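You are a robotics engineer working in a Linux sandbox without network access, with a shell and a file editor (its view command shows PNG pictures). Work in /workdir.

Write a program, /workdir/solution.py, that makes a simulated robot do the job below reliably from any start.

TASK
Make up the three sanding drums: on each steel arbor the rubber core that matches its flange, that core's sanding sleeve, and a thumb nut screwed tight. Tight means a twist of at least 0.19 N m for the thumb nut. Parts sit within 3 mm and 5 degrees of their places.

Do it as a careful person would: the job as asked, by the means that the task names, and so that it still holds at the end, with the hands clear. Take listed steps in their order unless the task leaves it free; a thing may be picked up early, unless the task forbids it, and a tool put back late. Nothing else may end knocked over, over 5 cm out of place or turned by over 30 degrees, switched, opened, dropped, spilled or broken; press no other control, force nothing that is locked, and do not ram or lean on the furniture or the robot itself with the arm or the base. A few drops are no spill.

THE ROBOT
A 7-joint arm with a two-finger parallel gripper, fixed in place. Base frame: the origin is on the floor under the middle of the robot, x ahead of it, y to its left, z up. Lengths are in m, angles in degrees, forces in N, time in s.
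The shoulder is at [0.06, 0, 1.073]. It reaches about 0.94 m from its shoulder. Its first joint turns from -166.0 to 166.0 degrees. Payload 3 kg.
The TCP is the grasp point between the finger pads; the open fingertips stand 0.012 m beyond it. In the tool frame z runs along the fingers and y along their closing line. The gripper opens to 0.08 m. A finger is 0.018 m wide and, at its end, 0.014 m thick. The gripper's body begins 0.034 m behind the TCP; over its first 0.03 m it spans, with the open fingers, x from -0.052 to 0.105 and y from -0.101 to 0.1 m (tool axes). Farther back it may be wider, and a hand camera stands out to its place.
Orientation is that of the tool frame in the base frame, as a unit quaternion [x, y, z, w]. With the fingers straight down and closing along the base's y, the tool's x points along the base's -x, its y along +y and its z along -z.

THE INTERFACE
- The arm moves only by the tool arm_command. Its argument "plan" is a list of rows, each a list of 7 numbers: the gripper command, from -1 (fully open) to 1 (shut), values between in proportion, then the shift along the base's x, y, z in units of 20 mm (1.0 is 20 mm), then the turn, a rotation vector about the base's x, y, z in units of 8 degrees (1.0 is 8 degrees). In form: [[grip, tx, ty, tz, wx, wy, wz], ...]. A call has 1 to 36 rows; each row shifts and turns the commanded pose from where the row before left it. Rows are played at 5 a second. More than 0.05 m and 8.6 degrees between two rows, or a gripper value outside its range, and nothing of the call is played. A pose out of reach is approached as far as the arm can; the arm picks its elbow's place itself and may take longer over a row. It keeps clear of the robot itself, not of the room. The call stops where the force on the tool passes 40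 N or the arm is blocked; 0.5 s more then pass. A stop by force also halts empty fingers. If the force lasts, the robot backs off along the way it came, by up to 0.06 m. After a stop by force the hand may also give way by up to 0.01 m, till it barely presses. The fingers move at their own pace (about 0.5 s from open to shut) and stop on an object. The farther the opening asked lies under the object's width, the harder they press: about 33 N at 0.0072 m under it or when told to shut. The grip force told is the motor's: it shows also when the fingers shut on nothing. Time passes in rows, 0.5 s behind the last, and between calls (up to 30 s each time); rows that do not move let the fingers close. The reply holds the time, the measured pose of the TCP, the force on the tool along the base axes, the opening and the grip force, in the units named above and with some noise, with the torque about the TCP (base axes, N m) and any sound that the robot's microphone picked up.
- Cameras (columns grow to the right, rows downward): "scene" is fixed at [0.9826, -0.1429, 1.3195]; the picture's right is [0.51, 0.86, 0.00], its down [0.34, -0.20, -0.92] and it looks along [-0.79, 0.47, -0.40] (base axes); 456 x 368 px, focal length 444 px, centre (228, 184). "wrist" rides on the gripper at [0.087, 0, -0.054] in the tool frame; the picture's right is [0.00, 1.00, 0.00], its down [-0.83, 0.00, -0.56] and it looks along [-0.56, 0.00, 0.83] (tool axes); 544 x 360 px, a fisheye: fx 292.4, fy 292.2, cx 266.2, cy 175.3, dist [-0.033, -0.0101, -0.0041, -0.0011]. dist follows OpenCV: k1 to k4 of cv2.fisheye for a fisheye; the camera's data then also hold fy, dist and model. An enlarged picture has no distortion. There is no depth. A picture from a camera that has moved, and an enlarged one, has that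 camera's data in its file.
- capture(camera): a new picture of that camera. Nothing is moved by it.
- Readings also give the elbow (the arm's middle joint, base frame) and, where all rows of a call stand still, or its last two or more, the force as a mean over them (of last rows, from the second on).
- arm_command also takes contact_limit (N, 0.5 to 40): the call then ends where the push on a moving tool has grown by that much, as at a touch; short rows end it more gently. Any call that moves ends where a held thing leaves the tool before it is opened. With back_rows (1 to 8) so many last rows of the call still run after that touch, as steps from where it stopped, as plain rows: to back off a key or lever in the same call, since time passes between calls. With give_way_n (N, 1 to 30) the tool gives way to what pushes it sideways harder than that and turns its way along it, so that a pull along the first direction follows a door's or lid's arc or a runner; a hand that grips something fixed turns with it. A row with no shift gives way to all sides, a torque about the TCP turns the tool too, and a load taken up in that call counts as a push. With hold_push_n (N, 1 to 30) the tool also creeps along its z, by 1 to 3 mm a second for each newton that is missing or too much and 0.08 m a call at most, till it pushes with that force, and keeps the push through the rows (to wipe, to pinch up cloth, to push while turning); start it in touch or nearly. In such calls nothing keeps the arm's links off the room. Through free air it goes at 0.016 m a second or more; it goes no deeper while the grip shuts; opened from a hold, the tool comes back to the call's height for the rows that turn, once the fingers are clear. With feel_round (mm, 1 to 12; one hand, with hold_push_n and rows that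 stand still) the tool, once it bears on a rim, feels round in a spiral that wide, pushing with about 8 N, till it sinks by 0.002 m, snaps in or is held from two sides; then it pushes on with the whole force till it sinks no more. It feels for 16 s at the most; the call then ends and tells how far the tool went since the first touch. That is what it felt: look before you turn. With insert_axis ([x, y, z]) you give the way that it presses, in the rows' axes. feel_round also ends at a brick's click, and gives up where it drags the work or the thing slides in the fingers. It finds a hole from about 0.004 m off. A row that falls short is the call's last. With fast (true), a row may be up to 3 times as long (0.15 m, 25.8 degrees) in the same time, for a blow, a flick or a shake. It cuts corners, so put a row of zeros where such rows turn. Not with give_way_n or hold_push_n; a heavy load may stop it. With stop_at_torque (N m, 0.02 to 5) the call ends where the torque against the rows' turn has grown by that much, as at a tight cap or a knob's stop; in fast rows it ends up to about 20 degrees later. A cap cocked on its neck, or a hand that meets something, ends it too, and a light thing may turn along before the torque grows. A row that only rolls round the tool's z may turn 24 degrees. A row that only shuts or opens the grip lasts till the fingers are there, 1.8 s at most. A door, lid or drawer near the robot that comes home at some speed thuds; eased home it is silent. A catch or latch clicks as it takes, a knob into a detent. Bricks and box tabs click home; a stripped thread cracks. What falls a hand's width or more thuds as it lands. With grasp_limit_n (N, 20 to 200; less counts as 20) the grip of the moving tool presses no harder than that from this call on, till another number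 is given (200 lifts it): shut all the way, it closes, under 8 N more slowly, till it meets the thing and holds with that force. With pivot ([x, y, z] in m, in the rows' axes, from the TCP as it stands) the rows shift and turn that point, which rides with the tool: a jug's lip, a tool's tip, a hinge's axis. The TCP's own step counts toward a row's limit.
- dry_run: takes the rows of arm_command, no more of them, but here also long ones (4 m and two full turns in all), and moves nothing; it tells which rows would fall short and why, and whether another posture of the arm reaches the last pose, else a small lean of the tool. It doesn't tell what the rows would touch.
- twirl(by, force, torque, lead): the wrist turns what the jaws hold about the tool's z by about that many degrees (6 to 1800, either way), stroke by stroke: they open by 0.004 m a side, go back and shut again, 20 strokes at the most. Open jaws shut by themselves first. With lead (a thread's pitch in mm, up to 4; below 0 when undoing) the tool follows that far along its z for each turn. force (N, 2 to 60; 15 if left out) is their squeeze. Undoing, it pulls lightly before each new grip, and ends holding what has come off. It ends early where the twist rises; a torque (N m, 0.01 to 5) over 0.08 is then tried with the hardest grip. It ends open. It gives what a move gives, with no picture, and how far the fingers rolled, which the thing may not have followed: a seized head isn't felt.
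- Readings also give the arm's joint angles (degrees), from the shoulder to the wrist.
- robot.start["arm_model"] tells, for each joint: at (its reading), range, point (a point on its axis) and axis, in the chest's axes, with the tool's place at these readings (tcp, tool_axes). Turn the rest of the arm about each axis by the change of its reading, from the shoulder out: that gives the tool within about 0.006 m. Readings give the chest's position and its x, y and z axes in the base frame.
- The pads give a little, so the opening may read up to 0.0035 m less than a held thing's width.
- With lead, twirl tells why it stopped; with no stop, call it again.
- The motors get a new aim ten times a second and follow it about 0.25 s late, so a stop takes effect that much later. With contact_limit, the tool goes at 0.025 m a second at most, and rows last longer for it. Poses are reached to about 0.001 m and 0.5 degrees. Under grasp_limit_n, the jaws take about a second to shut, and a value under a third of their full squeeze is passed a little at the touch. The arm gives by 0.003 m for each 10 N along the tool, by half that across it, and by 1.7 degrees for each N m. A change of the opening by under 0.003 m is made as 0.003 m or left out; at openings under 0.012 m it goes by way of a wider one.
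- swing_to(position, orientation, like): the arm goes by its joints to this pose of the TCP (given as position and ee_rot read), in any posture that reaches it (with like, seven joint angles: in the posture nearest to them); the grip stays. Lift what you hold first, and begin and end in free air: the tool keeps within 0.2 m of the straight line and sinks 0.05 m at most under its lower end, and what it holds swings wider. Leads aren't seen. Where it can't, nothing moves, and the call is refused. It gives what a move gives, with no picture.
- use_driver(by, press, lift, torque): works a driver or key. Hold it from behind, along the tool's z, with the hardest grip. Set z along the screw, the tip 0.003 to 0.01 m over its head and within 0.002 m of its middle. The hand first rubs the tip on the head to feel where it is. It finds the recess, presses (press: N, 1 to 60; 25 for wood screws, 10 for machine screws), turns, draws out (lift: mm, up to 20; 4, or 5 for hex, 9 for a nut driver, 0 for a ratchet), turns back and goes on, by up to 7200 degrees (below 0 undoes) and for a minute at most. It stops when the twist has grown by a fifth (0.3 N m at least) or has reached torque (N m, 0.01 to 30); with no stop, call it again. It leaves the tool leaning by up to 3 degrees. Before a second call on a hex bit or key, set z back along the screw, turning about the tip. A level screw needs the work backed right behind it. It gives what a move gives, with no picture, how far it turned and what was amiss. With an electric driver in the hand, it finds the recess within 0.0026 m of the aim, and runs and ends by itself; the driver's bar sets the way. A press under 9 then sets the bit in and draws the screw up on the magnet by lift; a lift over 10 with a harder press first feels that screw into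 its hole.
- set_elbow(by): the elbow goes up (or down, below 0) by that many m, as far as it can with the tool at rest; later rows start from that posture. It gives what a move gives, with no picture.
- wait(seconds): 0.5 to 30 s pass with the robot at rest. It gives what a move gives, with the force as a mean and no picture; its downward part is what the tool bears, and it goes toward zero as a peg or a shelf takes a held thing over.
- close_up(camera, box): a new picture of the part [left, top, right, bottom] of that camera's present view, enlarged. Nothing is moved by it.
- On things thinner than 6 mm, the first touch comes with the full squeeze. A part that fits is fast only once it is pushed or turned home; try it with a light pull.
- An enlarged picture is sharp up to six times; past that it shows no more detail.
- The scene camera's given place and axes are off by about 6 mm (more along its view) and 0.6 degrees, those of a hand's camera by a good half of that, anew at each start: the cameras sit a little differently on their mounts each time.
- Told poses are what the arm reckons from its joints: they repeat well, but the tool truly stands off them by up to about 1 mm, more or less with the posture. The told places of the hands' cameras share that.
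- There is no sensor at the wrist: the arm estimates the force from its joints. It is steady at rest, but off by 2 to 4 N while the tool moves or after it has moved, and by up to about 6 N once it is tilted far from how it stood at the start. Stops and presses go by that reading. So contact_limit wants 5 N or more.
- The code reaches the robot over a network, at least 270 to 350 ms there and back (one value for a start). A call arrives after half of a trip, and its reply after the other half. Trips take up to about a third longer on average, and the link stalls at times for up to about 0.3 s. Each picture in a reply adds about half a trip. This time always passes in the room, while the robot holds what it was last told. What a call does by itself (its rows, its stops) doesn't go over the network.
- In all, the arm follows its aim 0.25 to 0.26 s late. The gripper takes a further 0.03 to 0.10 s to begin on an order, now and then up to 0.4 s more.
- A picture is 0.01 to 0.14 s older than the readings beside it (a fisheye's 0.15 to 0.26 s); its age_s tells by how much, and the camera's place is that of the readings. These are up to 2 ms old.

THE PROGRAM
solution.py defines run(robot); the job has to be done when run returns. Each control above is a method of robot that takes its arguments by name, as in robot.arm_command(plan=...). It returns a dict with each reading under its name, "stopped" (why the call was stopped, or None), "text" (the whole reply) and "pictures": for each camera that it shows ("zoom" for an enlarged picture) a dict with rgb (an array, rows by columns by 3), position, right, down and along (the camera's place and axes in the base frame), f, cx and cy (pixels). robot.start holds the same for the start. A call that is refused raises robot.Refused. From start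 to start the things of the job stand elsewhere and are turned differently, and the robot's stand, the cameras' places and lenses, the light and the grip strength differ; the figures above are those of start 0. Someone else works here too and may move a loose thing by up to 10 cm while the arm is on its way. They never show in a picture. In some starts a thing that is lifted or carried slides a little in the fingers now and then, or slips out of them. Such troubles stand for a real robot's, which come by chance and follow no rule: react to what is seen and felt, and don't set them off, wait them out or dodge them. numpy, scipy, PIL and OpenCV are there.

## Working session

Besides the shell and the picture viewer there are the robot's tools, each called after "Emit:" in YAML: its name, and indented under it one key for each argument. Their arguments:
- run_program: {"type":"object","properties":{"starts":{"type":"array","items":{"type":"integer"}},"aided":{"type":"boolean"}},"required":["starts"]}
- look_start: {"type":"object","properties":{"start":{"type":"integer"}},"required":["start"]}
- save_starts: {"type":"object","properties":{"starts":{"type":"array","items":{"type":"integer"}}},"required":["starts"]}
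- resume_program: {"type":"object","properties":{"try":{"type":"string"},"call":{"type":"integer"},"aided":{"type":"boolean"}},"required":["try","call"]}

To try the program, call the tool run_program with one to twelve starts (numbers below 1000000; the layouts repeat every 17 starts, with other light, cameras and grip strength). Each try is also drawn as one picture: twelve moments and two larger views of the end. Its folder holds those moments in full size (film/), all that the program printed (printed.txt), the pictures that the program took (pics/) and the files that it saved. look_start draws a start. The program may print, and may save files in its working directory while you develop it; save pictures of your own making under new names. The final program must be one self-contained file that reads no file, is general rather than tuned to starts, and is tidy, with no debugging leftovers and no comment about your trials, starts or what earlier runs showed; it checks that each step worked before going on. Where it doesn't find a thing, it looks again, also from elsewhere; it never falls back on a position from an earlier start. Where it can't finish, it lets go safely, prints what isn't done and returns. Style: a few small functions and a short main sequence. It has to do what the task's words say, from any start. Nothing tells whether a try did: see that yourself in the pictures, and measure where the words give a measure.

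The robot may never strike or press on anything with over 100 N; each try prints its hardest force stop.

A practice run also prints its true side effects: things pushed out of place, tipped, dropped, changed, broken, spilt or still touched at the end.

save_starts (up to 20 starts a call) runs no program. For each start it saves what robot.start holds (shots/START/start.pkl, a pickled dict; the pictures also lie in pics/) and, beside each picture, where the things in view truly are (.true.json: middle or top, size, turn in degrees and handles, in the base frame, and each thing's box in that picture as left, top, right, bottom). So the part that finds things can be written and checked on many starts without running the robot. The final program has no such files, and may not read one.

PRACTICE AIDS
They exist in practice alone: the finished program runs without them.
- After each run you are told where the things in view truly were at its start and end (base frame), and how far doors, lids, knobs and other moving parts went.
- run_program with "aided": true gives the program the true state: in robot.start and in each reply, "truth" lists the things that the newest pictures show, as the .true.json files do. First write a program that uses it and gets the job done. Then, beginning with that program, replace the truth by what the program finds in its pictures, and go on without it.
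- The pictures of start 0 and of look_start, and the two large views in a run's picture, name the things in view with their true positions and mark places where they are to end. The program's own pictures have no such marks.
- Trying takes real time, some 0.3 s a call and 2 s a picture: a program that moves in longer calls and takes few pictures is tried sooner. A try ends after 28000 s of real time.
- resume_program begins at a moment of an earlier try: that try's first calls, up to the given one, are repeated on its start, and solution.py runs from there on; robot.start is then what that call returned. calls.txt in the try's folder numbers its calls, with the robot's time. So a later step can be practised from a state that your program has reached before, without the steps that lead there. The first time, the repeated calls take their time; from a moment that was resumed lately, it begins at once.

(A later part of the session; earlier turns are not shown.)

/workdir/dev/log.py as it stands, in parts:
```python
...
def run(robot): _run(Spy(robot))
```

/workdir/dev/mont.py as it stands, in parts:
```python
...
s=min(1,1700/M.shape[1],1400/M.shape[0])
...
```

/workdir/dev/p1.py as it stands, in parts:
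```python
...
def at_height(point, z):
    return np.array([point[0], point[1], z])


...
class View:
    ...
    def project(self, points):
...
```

View /tmp/m.png

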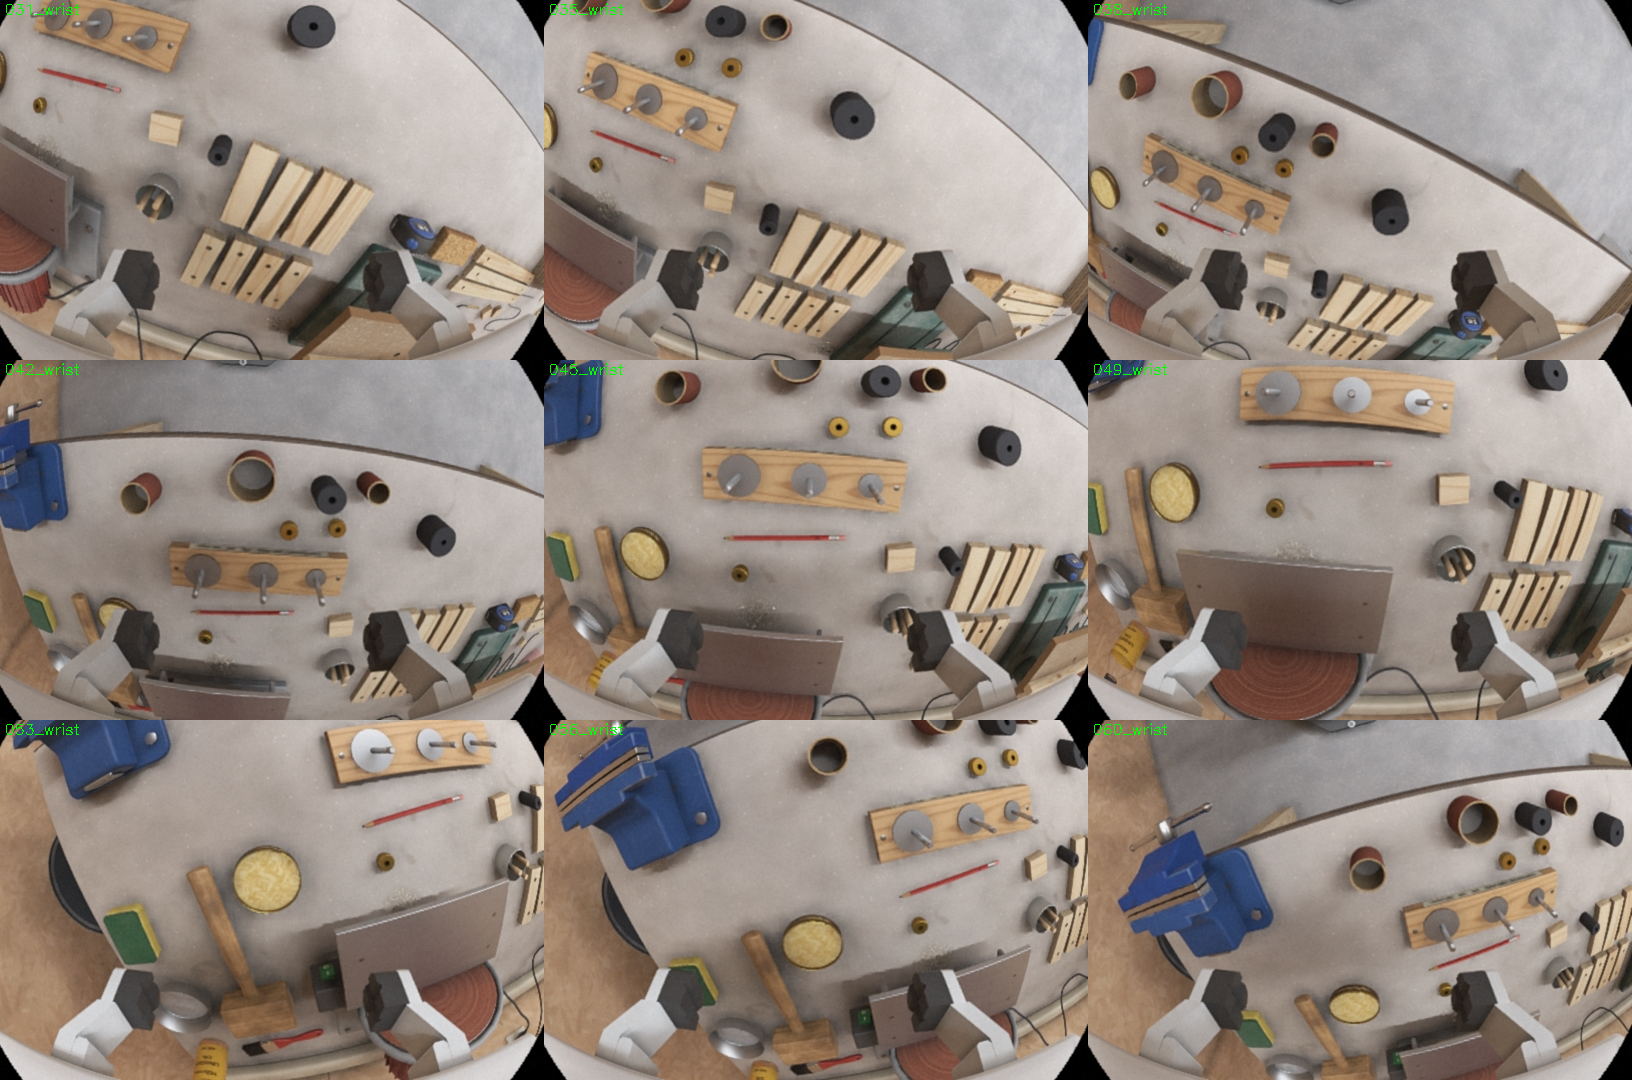

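```bash
cd /workdir && ls -la dev && cat dev/p1.py
```

```text
total 44
drwxr-xr-x 2 agent agent 4096 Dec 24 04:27 .
drwxr-xr-x 7 agent agent 4096 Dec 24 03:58 ..
-rw-r--r-- 1 agent agent 3370 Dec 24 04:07 base.py
-rw-r--r-- 1 agent agent 4265 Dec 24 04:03 fit0.py
-rw-r--r-- 1 agent agent  925 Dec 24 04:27 log.py
-rw-r--r-- 1 agent agent  558 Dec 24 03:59 mont.py
-rw-r--r-- 1 agent agent 6524 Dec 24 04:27 p1.py
-rw-r--r-- 1 agent agent 4046 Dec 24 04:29 p2.py
-rw-r--r-- 1 agent agent  848 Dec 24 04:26 t1.py
"""Makes up three sanding drums: core, sleeve and thumb nut on each arbor of the rack."""
from dataclasses import dataclass, replace
from itertools import product

import cv2
import numpy as np
from scipy import ndimage
from scipy.optimize import least_squares
from scipy.spatial.transform import Rotation

UP = np.array([0.0, 0.0, 1.0])
SHOULDER = np.array([0.06, 0.0, 1.073])
USUAL_BENCH = 0.86
FLANGE_TOP = 0.024
FLANGE_RADII = (0.016, 0.022, 0.028)
FLANGE_SHIFTS = (-0.085, -0.008, 0.080)
BOARD = (0.127, 0.033)
OPEN = 0.08


class Trouble(Exception):
    """A step did not go as planned."""


def heading(angle):
    angle = np.radians(angle)
    return np.stack([np.cos(angle), np.sin(angle), np.zeros_like(angle)], -1)


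def polar(point):
    x, y, _ = point - SHOULDER
    return np.degrees(np.arctan2(y, x)), np.hypot(x, y)


def at_height(point, z):
    return np.array([point[0], point[1], z])


def around_robot(bearing, distance, z):
    return at_height(SHOULDER + distance * heading(bearing), z)


def attitude(yaw, lean):
    return Rotation.from_euler("ZY", [yaw, 180 + lean], degrees=True)


def floor_grid(middle, half, step):
    ticks = np.arange(-half, half + step / 2, step)
    x, y = np.meshgrid(ticks, ticks)
    return middle + np.stack([x, y, 0 * x], -1)


class View:
    def __init__(self, picture, tcp, mount):
        self.picture, self.tcp, self.mount = picture, tcp, mount
        self.told_axes = np.array([picture[k] for k in ("right", "down", "along")])
        self.logs = np.log(cv2.GaussianBlur(picture["rgb"].astype(np.float32), (0, 0), 0.8) + 12)

    @property
    def eye(self):
        return self.tcp + self.mount[:3] @ self.told_axes

    @property
    def axes(self):
        return cv2.Rodrigues(self.mount[3:])[0] @ self.told_axes

    def project(self, points):
        lens = self.picture
        x, y, z = np.moveaxis((points - self.eye) @ self.axes.T, -1, 0)
        if "dist" in lens:
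            off_axis = np.hypot(x, y) + 1e-12
            angle = np.arctan2(off_axis, z)
            scale = angle * np.polyval([*lens["dist"][::-1], 1], angle ** 2) / off_axis
        else:
            scale = 1 / np.maximum(z, 1e-3)
        return np.stack([lens["cx"] + lens["f"] * x * scale,
                         lens["cy"] + lens.get("fy", lens["f"]) * y * scale], -1) - 0.5


def sample(image, pixels):
    return cv2.remap(image, pixels.astype(np.float32), None, cv2.INTER_LINEAR, borderValue=(np.nan,) * 4)


class Hand:
    def __init__(self, robot):
        self.robot, self.now, self.opening = robot, robot.start, OPEN
        picture = robot.start["pictures"]["wrist"]
        offset = picture["position"] - self.place
        self.mount = np.array([picture[k] @ offset for k in ("right", "down", "along")] + [0, 0, 0])

    @property
    def place(self):
        return np.array(self.now["position"])

    @property
    def turn(self):
        return Rotation.from_quat(self.now["ee_rot"])

    @property
    def angles(self):
        across, closing, forward = self.turn.as_matrix().T
        lowest = polar(self.place)[0] - 135
        yaw = np.degrees(np.arctan2(-closing[0], closing[1]))
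        return (yaw - lowest) % 360 + lowest, np.degrees(np.arctan2(across[2], -forward[2]))

    def play(self, steps, **options):
        grip = 1 - 2 * self.opening / OPEN
        rows = [[grip, *map(float, np.divide(step, [0.02] * 3 + [8] * 3))] for step in steps]
        for first in range(0, len(rows), 36):
            self.now = self.robot.arm_command(plan=rows[first:first + 36], **options)
            if self.now["stopped"]:
                return self.now["stopped"]

    def steps_to(self, place, angles, pace):
        start = np.array([*polar(self.place), self.place[2], *self.angles])
        end = np.array([*polar(place), place[2], *angles])
        bearing, out, rise, yaw, lean = end - start
        length = np.linalg.norm([np.radians(bearing) * max(start[1], end[1]), out, rise])
        count = int(max(length / pace, np.hypot(yaw, lean) / 7.5)) + 1
        steps, here, turn = [], self.place, self.turn
        for point in np.linspace(start, end, count + 1)[1:]:
            there, turned = around_robot(*point[:3]), attitude(*point[3:])
            steps.append([*(there - here), *(turned * turn.inv()).as_rotvec(degrees=True)])
            here, turn = there, turned
        return steps

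    def move(self, place, angles, pace=0.04):
        stop = self.play(self.steps_to(place, angles, pace))
        if stop:
            raise Trouble(stop)

    def rest(self):
        self.now = self.robot.wait(seconds=0.5)

    def look(self):
        self.rest()
        return View(self.robot.capture(camera="wrist")["pictures"]["wrist"], self.place, self.mount)

    def zoom(self, point, radius):
        first = self.robot.start
        lens = dict(first["pictures"]["wrist"])
        for axis in ("right", "down", "along"):
            lens[axis] = (self.turn * Rotation.from_quat(first["ee_rot"]).inv()).apply(lens[axis])
        wide = View(lens, self.place, self.mount)
        half = max(45, lens["f"] * radius / np.linalg.norm(point - wide.eye))
        size = np.array(lens["rgb"].shape[1::-1])
        middle = np.clip(wide.project(point), 0, size)
        box = np.clip([middle - half, middle + half], 0, size).astype(int).ravel().tolist()
        return View(self.robot.close_up(camera="wrist", box=box)["pictures"]["zoom"], self.place, self.mount)


def spot_rack(view):
    step = 0.003
    grid = floor_grid(at_height(view.tcp, USUAL_BENCH + FLANGE_TOP), 0.48, step)
    warmth = sample(view.logs[..., 0] - view.logs[..., 2], view.project(grid))
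    warmth = np.nan_to_num(warmth, nan=np.nanmedian(warmth))
    patch = floor_grid(np.zeros(3), 0.135, step)
    best = (0, None)
    for angle in range(0, 360, 3):
        along, across = abs(patch @ heading(angle)), abs(patch @ heading(angle + 90))
        wood = (along < BOARD[0]) & (across < BOARD[1])
        flanges = np.outer(FLANGE_SHIFTS, heading(angle))
        for flange, radius in zip(flanges, FLANGE_RADII):
            wood &= np.linalg.norm(patch - flange, axis=-1) > radius
        near = (along < BOARD[0] + 0.008) & (across < BOARD[1] + 0.008)
        match = cv2.matchTemplate(warmth, np.float32(wood), cv2.TM_CCOEFF_NORMED, mask=np.float32(near))
        _, score, _, (column, row) = cv2.minMaxLoc(np.where(abs(match) < 1, match, 0))
        if score > best[0]:
            best = score, grid[row + len(patch) // 2, column + len(patch) // 2] + flanges
    return best
```

```bash
cd /workdir && cat dev/p2.py && cat dev/log.py && cat dev/mont.py && tail -60 solution.py | head -50; ls runs; ls runs/014_start0
```

```text
STEEL = (-1.0, 0.0, 1.0)


def find_edges(view, tone, outline, reach):
    """Where the tone falls most steeply across a closed outline: pixels, normals per metre, contrast."""
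    pixels = view.project(outline)
    tangent = np.roll(pixels, -1, 0) - np.roll(pixels, 1, 0)
    normal = tangent[:, ::-1] * [1, -1] / (np.linalg.norm(tangent, axis=1, keepdims=True) + 1e-9)
    normal *= np.sign((normal * (pixels - pixels.mean(0))).sum())
    scale = view.picture["f"] / np.linalg.norm(outline.mean(0) - view.eye)
    span = max(reach * scale, 2) + 2
    offsets = np.arange(-span, span, 0.25)
    profile = sample(view.logs, pixels[:, None] + offsets[:, None] * normal[:, None]) @ tone
    fall = np.nan_to_num(profile[:, :-12] - profile[:, 12:])
    found = pixels + offsets[fall.argmax(1) + 6, None] * normal
    return found, normal / scale, fall.max(1)


def fit_outlines(outlines, values, spread, tone, reaches):
    """Adjusts values till outlines(values), pairs of view and outline, lie on edges. Also gives their support."""
    def misses(change):
        return np.concatenate([((view.project(outline) - found) * normal).sum(1) for (view, outline), (found, normal, _)
                               in zip(outlines(values + change * spread), edges)])

    change = np.zeros(len(values))
    for reach in reaches:
        edges = [find_edges(view, tone, outline, reach) for view, outline in outlines(values + change * spread)]
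        clear = np.clip(np.concatenate([edge[2] for edge in edges]) / 0.08 - 0.5, 0, 1)
        miss = misses(change)
        slopes = np.transpose([(misses(change + nudge) - miss) * 1e3 for nudge in np.eye(len(values)) / 1e3])
        step = 0 * change
        for tolerance in reach * np.geomspace(1, 0.2, 8):
            weighted = slopes.T * clear / (1 + ((miss + slopes @ step) / tolerance) ** 2) ** 2 / (2 * tolerance) ** 2
            step = -np.linalg.solve(weighted @ slopes + np.eye(len(values)), weighted @ miss + change)
        change += step
    support = np.mean(clear * np.exp(-(misses(change) / (reaches[-1] / 2)) ** 2))
    return values + change * spread, support


def fit_flanges(mount, views, flanges, reaches, mount_spread):
    def outlines(values):
        mount[:] = values[7:]
        return [(view, [*values[2 * size:2 * size + 2], values[6]] + FLANGE_RADII[size] * circle) for size, view in views]

    circle = heading(np.arange(0, 360, 4))
    spread = np.array([0.01] * 7 + [mount_spread] * 6)
    values, support = fit_outlines(outlines, np.r_[flanges[:, :2].ravel(), flanges[0, 2], mount], spread, STEEL, reaches)
    return np.c_[values[:6].reshape(3, 2), [values[6]] * 3], support


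def measure_rack(hand, flanges):
    views = []
    for over, yaw, lean, sizes in ((1, -80, 0, [1]), (2, 0, 0, [1, 2]), (1, 0, -22, [0, 2]), (0, 0, 0, [0, 1]),
                                   (1, 85, 0, [1]), (2, 165, 0, [1, 2]), (0, 165, 0, [0, 1])):
        angles = polar(flanges[1])[0] + yaw, lean
        hand.move(flanges[over] - attitude(*angles).apply(0.15 * UP), angles)
        hand.rest()
        views += [(size, hand.zoom(flanges[size], 0.045)) for size in sizes]
    return fit_flanges(hand.mount, views, flanges, (0.012, 0.008, 0.004, 0.002, 0.001), 0.005)


def find_rack(hand):
    scene = hand.robot.start["pictures"]["scene"]
    ray = scene["along"] + 0.17 * scene["down"]
    bearing, _ = polar(scene["position"] + ray * (USUAL_BENCH - scene["position"][2]) / ray[2])
    for aside, distance in product((0, 30, -30, 60, -60), (0.48, 0.62)):
        hand.move(around_robot(bearing + aside, distance, USUAL_BENCH + 0.32), (bearing + aside, 15))
        score, flanges = spot_rack(hand.look())
        print("rack", round(score,2))
        if score > 0.55:
            flanges, support = measure_rack(hand, flanges)
            print("measured", round(support,2), (flanges*1000).round(1).tolist(), np.linalg.norm(np.diff(flanges, axis=0), axis=1))
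            if support > 0.4:
                return flanges
    raise Trouble("the rack with the arbors was not found")


import pickle
class Spy:
    def __init__(s, robot):
        s.r, s.start, s.Refused, s.last, s.n, s.calls = robot, robot.start, robot.Refused, robot.start, 0, 0
    def __getattr__(s, name):
        def call(**kw):
            r = getattr(s.r, name)(**kw); s.calls += 1
            if 'position' in r: s.last = r
            if r.get('pictures'):
                pickle.dump(dict(pic=list(r['pictures'].values())[0], truth=r.get('truth'), kw=kw, last={k: v for k, v in s.last.items() if k not in ('pictures', 'truth')}), open(f'v{s.calls:03d}.pkl', 'wb'))
            with open('trace.txt', 'a') as f:
                skip = ('elbow', 'chest', 'joints allow', 'mean force')
                print(s.calls, name, {k: v for k, v in kw.items() if k != 'plan'}, ' | '.join(l for l in r['text'].split('\n') if not l.startswith(skip)), file=f)
            return r
        return call
_run = run
def run(robot): _run(Spy(robot))
import sys,cv2,numpy as np
out,cols=sys.argv[1],int(sys.argv[2]); fs=sys.argv[3:]
ims=[cv2.imread(f) for f in fs]
H=max(i.shape[0] for i in ims);W=max(i.shape[1] for i in ims)
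rows=(len(ims)+cols-1)//cols
M=np.zeros((H*rows,W*cols,3),np.uint8)
for k,(i,f) in enumerate(zip(ims,fs)):
    i=i.copy(); cv2.putText(i,f.split('/')[-1][:-4],(4,14),0,0.5,(0,255,0),1)
    M[k//cols*H:k//cols*H+i.shape[0],k%cols*W:k%cols*W+i.shape[1]]=i
s=min(1,1700/M.shape[1],1400/M.shape[0])
if s<1: M=cv2.resize(M,None,fx=s,fy=s,interpolation=cv2.INTER_AREA)
cv2.imwrite(out,M)

    circle = heading(np.arange(0, 360, 4))
    spread = np.array([0.01] * 7 + [mount_spread] * 6)
    values, support = fit_outlines(outlines, np.r_[flanges[:, :2].ravel(), flanges[0, 2], mount], spread, STEEL, reaches)
    return np.c_[values[:6].reshape(3, 2), [values[6]] * 3], support


def measure_rack(hand, flanges):
    views = []
    for over, yaw, lean, sizes in ((1, -80, 0, [1]), (2, 0, 0, [1, 2]), (1, 0, -22, [0, 2]), (0, 0, 0, [0, 1]),
                                   (1, 85, 0, [1]), (2, 165, 0, [1, 2]), (0, 165, 0, [0, 1])):
        angles = polar(flanges[1])[0] + yaw, lean
        hand.move(flanges[over] - attitude(*angles).apply(0.15 * UP), angles)
        hand.rest()
        views += [(size, hand.zoom(flanges[size], 0.045)) for size in sizes]
    return fit_flanges(hand.mount, views, flanges, (0.012, 0.008, 0.004, 0.002, 0.001), 0.005)


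def find_rack(hand):
    scene = hand.robot.start["pictures"]["scene"]
    ray = scene["along"] + 0.17 * scene["down"]
    bearing, _ = polar(scene["position"] + ray * (USUAL_BENCH - scene["position"][2]) / ray[2])
    for aside, distance in product((0, 30, -30, 60, -60), (0.48, 0.62)):
        hand.move(around_robot(bearing + aside, distance, USUAL_BENCH + 0.32), (bearing + aside, 15))
        score, flanges = spot_rack(hand.look())
        print("rack", round(score,2))
        if score > 0.55:
            flanges, support = measure_rack(hand, flanges)
            print("measured", round(support,2), (flanges*1000).round(1).tolist(), np.linalg.norm(np.diff(flanges, axis=0), axis=1))
            if support > 0.4:
                return flanges
    raise Trouble("the rack with the arbors was not found")
def run(robot):
    hand = Hand(robot)
    flanges = find_rack(hand)
    pickle.dump(dict(flanges=flanges, mount=hand.mount), open('cal.pkl', 'wb'))
    bearing, distance = polar(flanges[1])
    for side, out in ((1, 1), (1, 0), (1, -1), (0, -1), (0, 0), (0, 1), (-1, 1), (-1, 0), (-1, -1)):
        b = bearing + np.degrees(side * 0.22 / distance)
        hand.move(around_robot(b, np.clip(distance - 0.02 + 0.14 * out, 0.33, 0.70), flanges[0, 2] + 0.28), (b, 8))
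        hand.look()


import pickle
class Spy:
    def __init__(s, robot):
        s.r, s.start, s.Refused, s.last, s.n, s.calls = robot, robot.start, robot.Refused, robot.start, 0, 0
    def __getattr__(s, name):
        def call(**kw):
            r = getattr(s.r, name)(**kw); s.calls += 1
002_start1
003_start11
004_start11
005_start11
006_start11
007_start11
008_start11
009_start11
010_start11
011_start11
012_start5
013_start13
013_start14
013_start2
013_start7
014_start0
014_start1
014_start10
014_start15
014_start28
014_start30
014_start5
014_start8
cal.pkl
calls.txt
film
film.png
pics
printed.txt
solution.py
trace.txt
v003.pkl
v006.pkl
v009.pkl
v010.pkl
v013.pkl
v014.pkl
v017.pkl
v018.pkl
v021.pkl
v024.pkl
v025.pkl
v028.pkl
v029.pkl
v032.pkl
v035.pkl
v038.pkl
v041.pkl
v044.pkl
v047.pkl
v050.pkl
v053.pkl
v056.pkl
```

```bash
cd /workdir && ls runs/014_start0/pics | tail -20; python dev/mont.py /tmp/m.png 3 $(ls runs/014_start0/pics/*wrist*.png | tail -9); python - <<'E'
import pickle
d=pickle.load(open('runs/014_start0/v044.pkl','rb'))
for t in d['truth']: print(t)
print({k:v for k,v in d['pic'].items() if k!='rgb'})
E
```

```text
035_zoom.json
035_zoom.png
039_wrist.json
039_wrist.png
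043_wrist.json
043_wrist.png
046_wrist.json
046_wrist.png
050_wrist.json
050_wrist.png
054_wrist.json
054_wrist.png
057_wrist.json
057_wrist.png
061_wrist.json
061_wrist.png
065_wrist.json
065_wrist.png
068_wrist.json
068_wrist.png
{'name': 'small drum core', 'centre': [0.362, 0.093, 0.885], 'size': [0.026, 0.026, 0.05], 'yaw': -81.0, 'tilt': 0, 'foot_top_z': [0.86, 0.91]}
{'name': 'small sanding sleeve', 'centre': [0.452, 0.065, 0.884], 'size': [0.032, 0.032, 0.049], 'yaw': -149.0, 'tilt': 0, 'foot_top_z': [0.86, 0.909]}
{'name': 'medium drum core', 'centre': [0.432, 0.334, 0.885], 'size': [0.038, 0.038, 0.05], 'yaw': -95.0, 'tilt': 0, 'foot_top_z': [0.86, 0.91]}
{'name': 'medium sanding sleeve', 'centre': [0.446, -0.013, 0.884], 'size': [0.044, 0.044, 0.049], 'yaw': 64.0, 'tilt': 0, 'foot_top_z': [0.86, 0.909]}
{'name': 'large drum core', 'centre': [0.487, 0.514, 0.885], 'size': [0.05, 0.05, 0.05], 'yaw': 86.0, 'tilt': 0, 'foot_top_z': [0.86, 0.91]}
{'name': 'large sanding sleeve', 'centre': [0.54, 0.403, 0.884], 'size': [0.056, 0.056, 0.049], 'yaw': -95.0, 'tilt': 0, 'foot_top_z': [0.86, 0.909]}
{'name': 'thumb nut', 'centre': [0.392, 0.179, 0.868], 'size': [0.025, 0.025, 0.016], 'yaw': -37.0, 'tilt': 0, 'foot_top_z': [0.86, 0.876]}
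{'name': 'thumb nut', 'centre': [0.428, 0.455, 0.868], 'size': [0.025, 0.025, 0.016], 'yaw': 39.0, 'tilt': 0, 'foot_top_z': [0.86, 0.876]}
{'name': 'thumb nut', 'centre': [0.438, 0.255, 0.868], 'size': [0.025, 0.025, 0.016], 'yaw': 17.0, 'tilt': 0, 'foot_top_z': [0.86, 0.876]}
{'name': 'pencil', 'centre': [0.605, 0.18, 0.864], 'size': [0.172, 0.008, 0.008], 'yaw': -85.0, 'tilt': 0, 'foot_top_z': [0.86, 0.868]}
{'name': 'pine offcut', 'centre': [0.62, 0.35, 0.87], 'size': [0.042, 0.038, 0.02], 'yaw': -80.0, 'tilt': 0, 'foot_top_z': [0.86, 0.88]}
{'name': 'sanding disc', 'centre': [0.826, 0.14, 0.99], 'moves': 'turns', 'axis': [-1.0, 0.0, 0.0], 'pivot': [0.82, 0.14, 0.99], 'now': 0.0, 'shut_open': [0.0, 360.0]}
{'name': 'dowel pin', 'centre': [0.72, 0.356, 0.894], 'size': [0.01, 0.01, 0.06], 'yaw': -90.0, 'tilt': 0, 'foot_top_z': [0.864, 0.924]}
{'name': 'dowel pin', 'centre': [0.708, 0.377, 0.894], 'size': [0.01, 0.01, 0.06], 'yaw': -90.0, 'tilt': 0, 'foot_top_z': [0.864, 0.924]}
{'name': 'dowel pin', 'centre': [0.732, 0.377, 0.894], 'size': [0.01, 0.01, 0.06], 'yaw': -90.0, 'tilt': 0, 'foot_top_z': [0.864, 0.924]}
{'name': 'dowel tin', 'centre': [0.72, 0.37, 0.88], 'size': [0.06, 0.058, 0.04], 'yaw': -90.0, 'tilt': 0, 'foot_top_z': [0.86, 0.9]}
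{'position': array([0.4259, 0.1659, 1.2298]), 'right': array([-0.4136,  0.9105, -0.0036]), 'down': array([0.8175, 0.3731, 0.4389]), 'along': array([ 0.4009,  0.1785, -0.8986]), 'f': 292.4, 'cx': 266.2, 'cy': 175.3, 'fy': 292.2, 'dist': array([-0.033 , -0.0101, -0.0041, -0.0011]), 'model': 'fisheye', 'age_s': 0.217}
```

View /tmp/m.png

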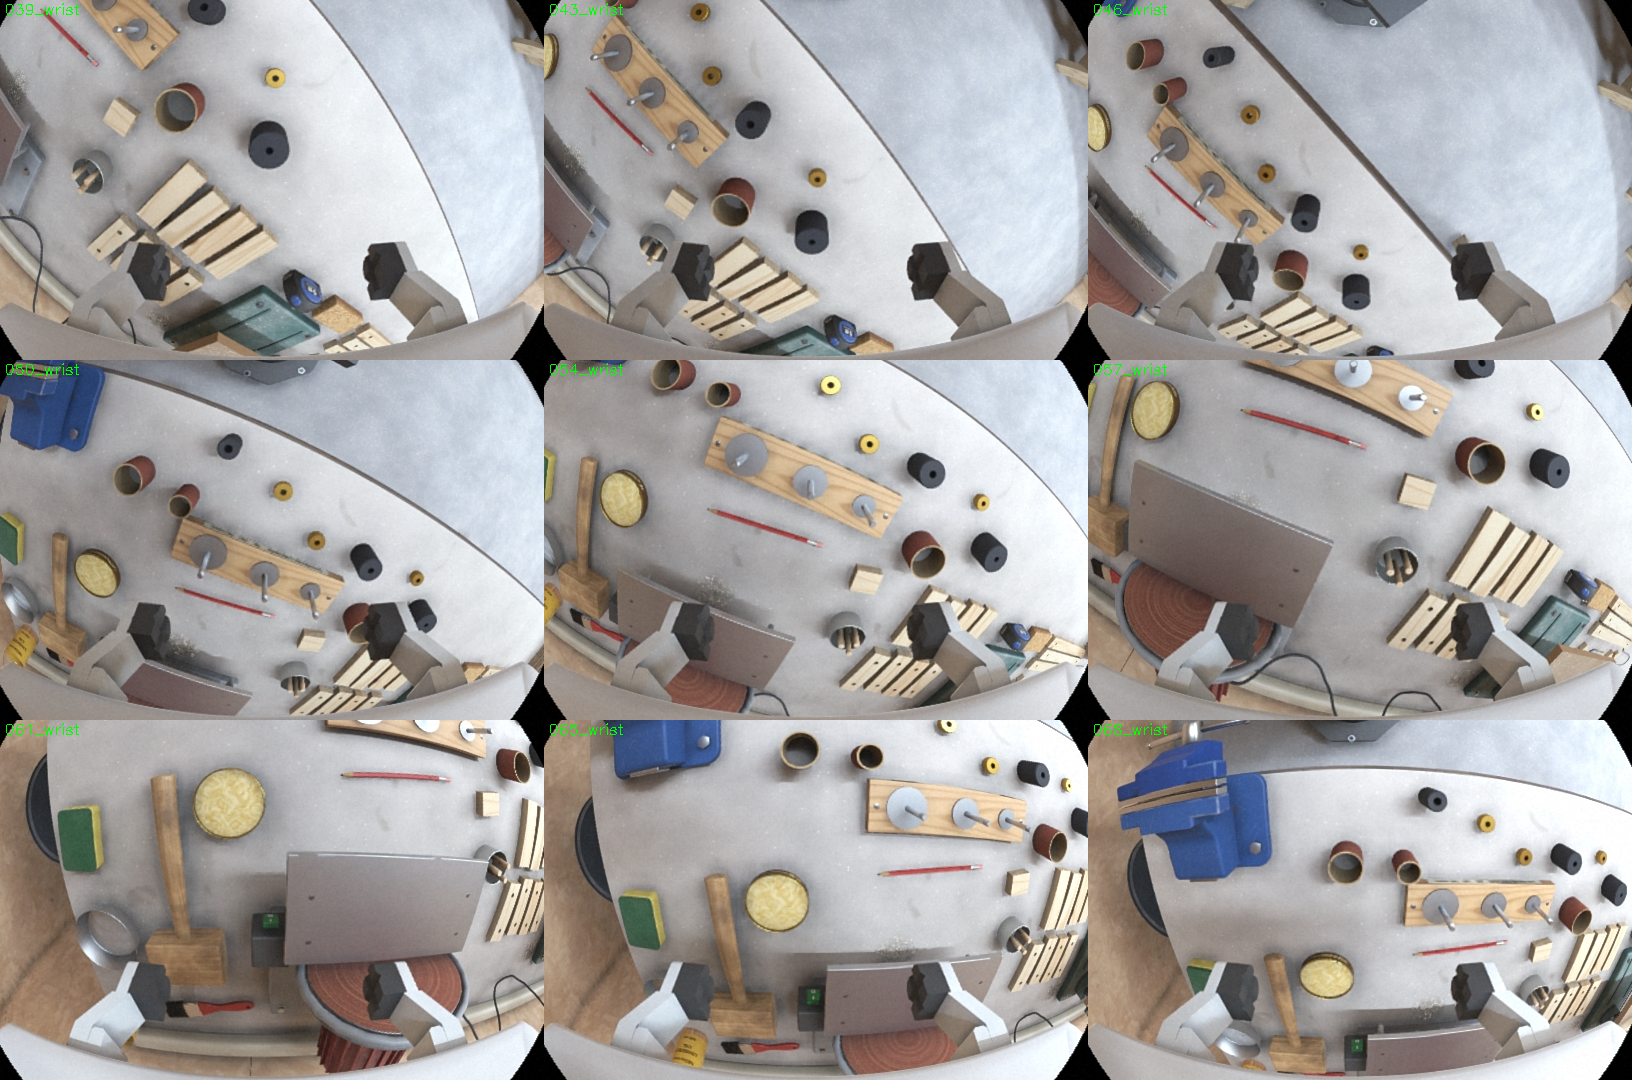

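```bash
cd /workdir && python - <<'E'
import pickle,glob,cv2,numpy as np
fs=[]
for r in sorted(glob.glob('runs/01[34]_*')):
    v=sorted(glob.glob(r+'/v*.pkl'))[-9:]
    d=pickle.load(open(v[4],'rb'))
    f='/tmp/%s.png'%r.split('/')[1]; cv2.imwrite(f,d['pic']['rgb'][...,::-1]); fs.append(f)
import subprocess; subprocess.run(['python','dev/mont.py','/tmp/m.png','3']+fs)
E
```

```text
(no output)
```

View /tmp/m.png

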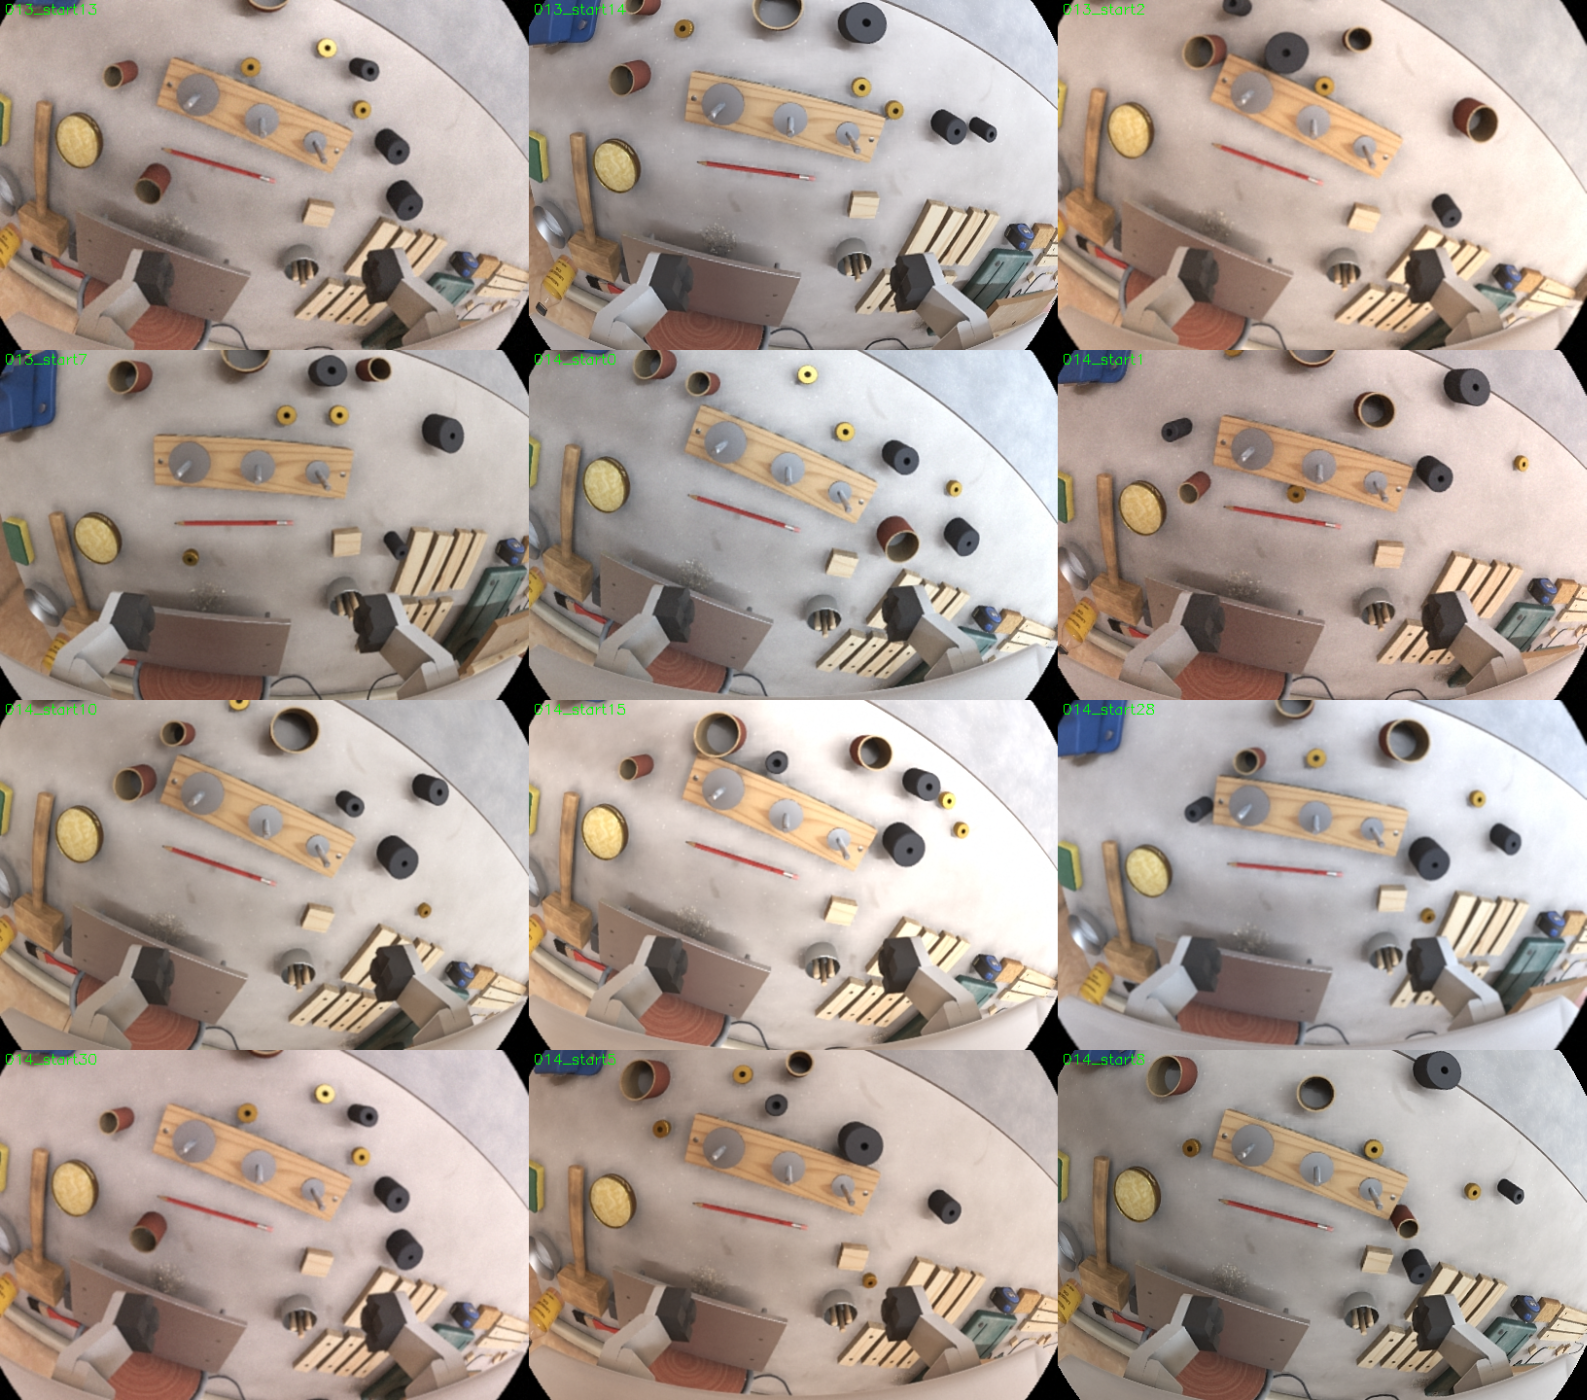

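```bash
cd /workdir && cat > dev/data.py <<'E'
import pickle,glob,cv2,numpy as np,sys
def source(*names):
    g={}
    exec(''.join(open('/workdir/dev/%s.py'%n).read() for n in names),g)
    return g
def load(run,g,n=9):
    cal=pickle.load(open(run+'/cal.pkl','rb'))
    ds=[pickle.load(open(f,'rb')) for f in sorted(glob.glob(run+'/v*.pkl'))[-n:]]
    views=[g['View'](d['pic'],np.array(d['last']['position']),cal['mount']) for d in ds]
    truth={}
    for d in ds:
        for t in d['truth']: truth[(t['name'],tuple(t['centre']))]=t
    return cal['flanges'],views,list(truth.values())
RUNS=sorted(glob.glob('/workdir/runs/01[34]_*'))
E
cat > /tmp/a.py <<'E'
import sys; sys.path.insert(0,'/workdir/dev')
from data import *
g=source('p1','p2'); globals().update(g)
import collections
S=collections.defaultdict(list)
for r in RUNS:
    fl,views,truth=load(r,g)
    for v in views:
        med=np.median(v.logs[:235,60:-60].reshape(-1,3),0)
        for t in truth:
            n=t['name'].split()[-1]
            if 'size' not in t: continue
            c=np.array(t['centre']); rad=t['size'][0]/2
            d=v.eye-c; d[2]=0; dist=np.linalg.norm(d); d/=dist
            if n=='sleeve':
                if dist<0.08: continue
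                p=c+d*rad
            elif n in('core','nut'): p=at_height(c,t['foot_top_z'][1])+d*rad*.66
            else: p=at_height(c,t['foot_top_z'][1])
            px=v.project(p)
            if not(20<px[0]<520 and 3<px[1]<232): continue
            l=v.logs[int(round(px[1])),int(round(px[0]))]-med
            S[n].append([l.mean(),l[0]-l[1],l[1]-l[2]])
        for p in [(fl[0]+fl[1])/2]:
            px=v.project(p)
            if not(20<px[0]<520 and 3<px[1]<232): continue
            l=v.logs[int(round(px[1])),int(round(px[0]))]-med
            S['rack'].append([l.mean(),l[0]-l[1],l[1]-l[2]])
np.set_printoptions(precision=2,suppress=True,linewidth=150)
for n,a in S.items():
    print(n,len(a)); print(np.percentile(a,[2,10,50,90,98],axis=0).T)
E
python /tmp/a.py
```

```text
core 211
[[-1.1  -1.01 -0.75 -0.57 -0.51]
 [-0.08 -0.07 -0.05 -0.01  0.  ]
 [-0.13 -0.12 -0.08 -0.04 -0.02]]
sleeve 180
[[-1.19 -1.11 -0.84 -0.69 -0.63]
 [ 0.34  0.37  0.41  0.44  0.46]
 [ 0.04  0.06  0.11  0.14  0.16]]
nut 223
[[-0.87 -0.79 -0.45  0.09  0.25]
 [-0.05  0.01  0.2   0.29  0.32]
 [ 0.16  0.4   0.59  0.7   0.73]]
offcut 79
[[-0.11 -0.05  0.18  0.31  0.38]
 [-0.06 -0.    0.03  0.09  0.11]
 [ 0.05  0.06  0.1   0.17  0.18]]
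pencil 91
[[-0.8  -0.67 -0.5  -0.25 -0.14]
 [ 0.24  0.38  0.57  0.71  0.74]
 [-0.07 -0.05  0.01  0.06  0.07]]
tin 98
[[-0.99 -0.81 -0.06  0.1   0.17]
 [ 0.02  0.03  0.06  0.09  0.12]
 [ 0.05  0.08  0.24  0.33  0.35]]
rack 103
[[-0.3  -0.21 -0.01  0.13  0.21]
 [ 0.02  0.06  0.11  0.18  0.2 ]
 [ 0.04  0.13  0.21  0.29  0.29]]
mallet 23
[[-0.51 -0.47 -0.37 -0.27 -0.2 ]
 [-0.    0.02  0.04  0.11  0.13]
 [-0.01 -0.01  0.02  0.11  0.16]]
block 82
[[-0.02  0.    0.21  0.31  0.35]
 [-0.06 -0.01  0.02  0.07  0.09]
 [ 0.02  0.06  0.09  0.13  0.14]]
pin 102
[[-0.18 -0.13  0.1   0.23  0.32]
 [-0.02  0.01  0.06  0.1   0.11]
 [ 0.03  0.06  0.11  0.16  0.18]]
dish 2
[[-0.28 -0.28 -0.25 -0.23 -0.22]
 [ 0.02  0.02  0.02  0.02  0.02]
 [-0.03 -0.03 -0.02 -0.01 -0.01]]
```

```bash
cd /workdir && ls runs/005_start11/pics runs/006_start11/pics runs/008_start11/pics | grep png | tr '\n' ' '; python dev/mont.py /tmp/m.png 4 $(ls runs/005_start11/pics/*zoom.png | head -4) $(ls runs/006_start11/pics/*zoom.png | head -5) $(ls runs/008_start11/pics/*zoom.png | tail -3)
```

```text
000_scene.png 000_wrist.png 001_zoom.png 002_zoom.png 003_zoom.png 007_wrist.png 008_zoom.png 009_zoom.png 010_zoom.png 014_wrist.png 015_zoom.png 016_zoom.png 017_zoom.png 021_wrist.png 022_zoom.png 023_zoom.png 024_zoom.png 028_wrist.png 029_zoom.png 030_zoom.png 031_zoom.png 035_wrist.png 036_zoom.png 037_zoom.png 038_zoom.png 042_wrist.png 043_zoom.png 044_zoom.png 045_zoom.png 049_wrist.png 050_zoom.png 051_zoom.png 052_zoom.png 059_zoom.png 063_zoom.png 066_zoom.png 070_zoom.png 074_zoom.png 077_zoom.png 081_zoom.png 085_zoom.png 088_zoom.png 092_zoom.png 096_zoom.png 099_zoom.png 103_zoom.png 106_zoom.png 110_zoom.png 113_zoom.png 117_zoom.png 120_zoom.png 000_scene.png 000_wrist.png 001_zoom.png 002_zoom.png 009_wrist.png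 013_wrist.png 014_zoom.png 019_zoom.png 020_zoom.png 029_zoom.png 030_zoom.png 038_wrist.png 041_wrist.png 042_zoom.png 048_zoom.png 049_zoom.png 057_zoom.png 058_zoom.png 066_wrist.png 070_wrist.png 071_zoom.png 076_zoom.png 077_zoom.png 079_zoom.png 082_zoom.png 085_zoom.png 086_zoom.png 060_zoom.png 061_scene.png 062_wrist.png 071_zoom.png 074_zoom.png 075_zoom.png 078_zoom.png 079_zoom.png 082_zoom.png 083_zoom.png 086_zoom.png 087_zoom.png 090_zoom.png 091_zoom.png 094_zoom.png 095_zoom.png 098_zoom.png 099_zoom.png 102_zoom.png 103_zoom.png 106_zoom.png 107_zoom.png 110_zoom.png 111_zoom.png 115_zoom.png 116_zoom.png 
```

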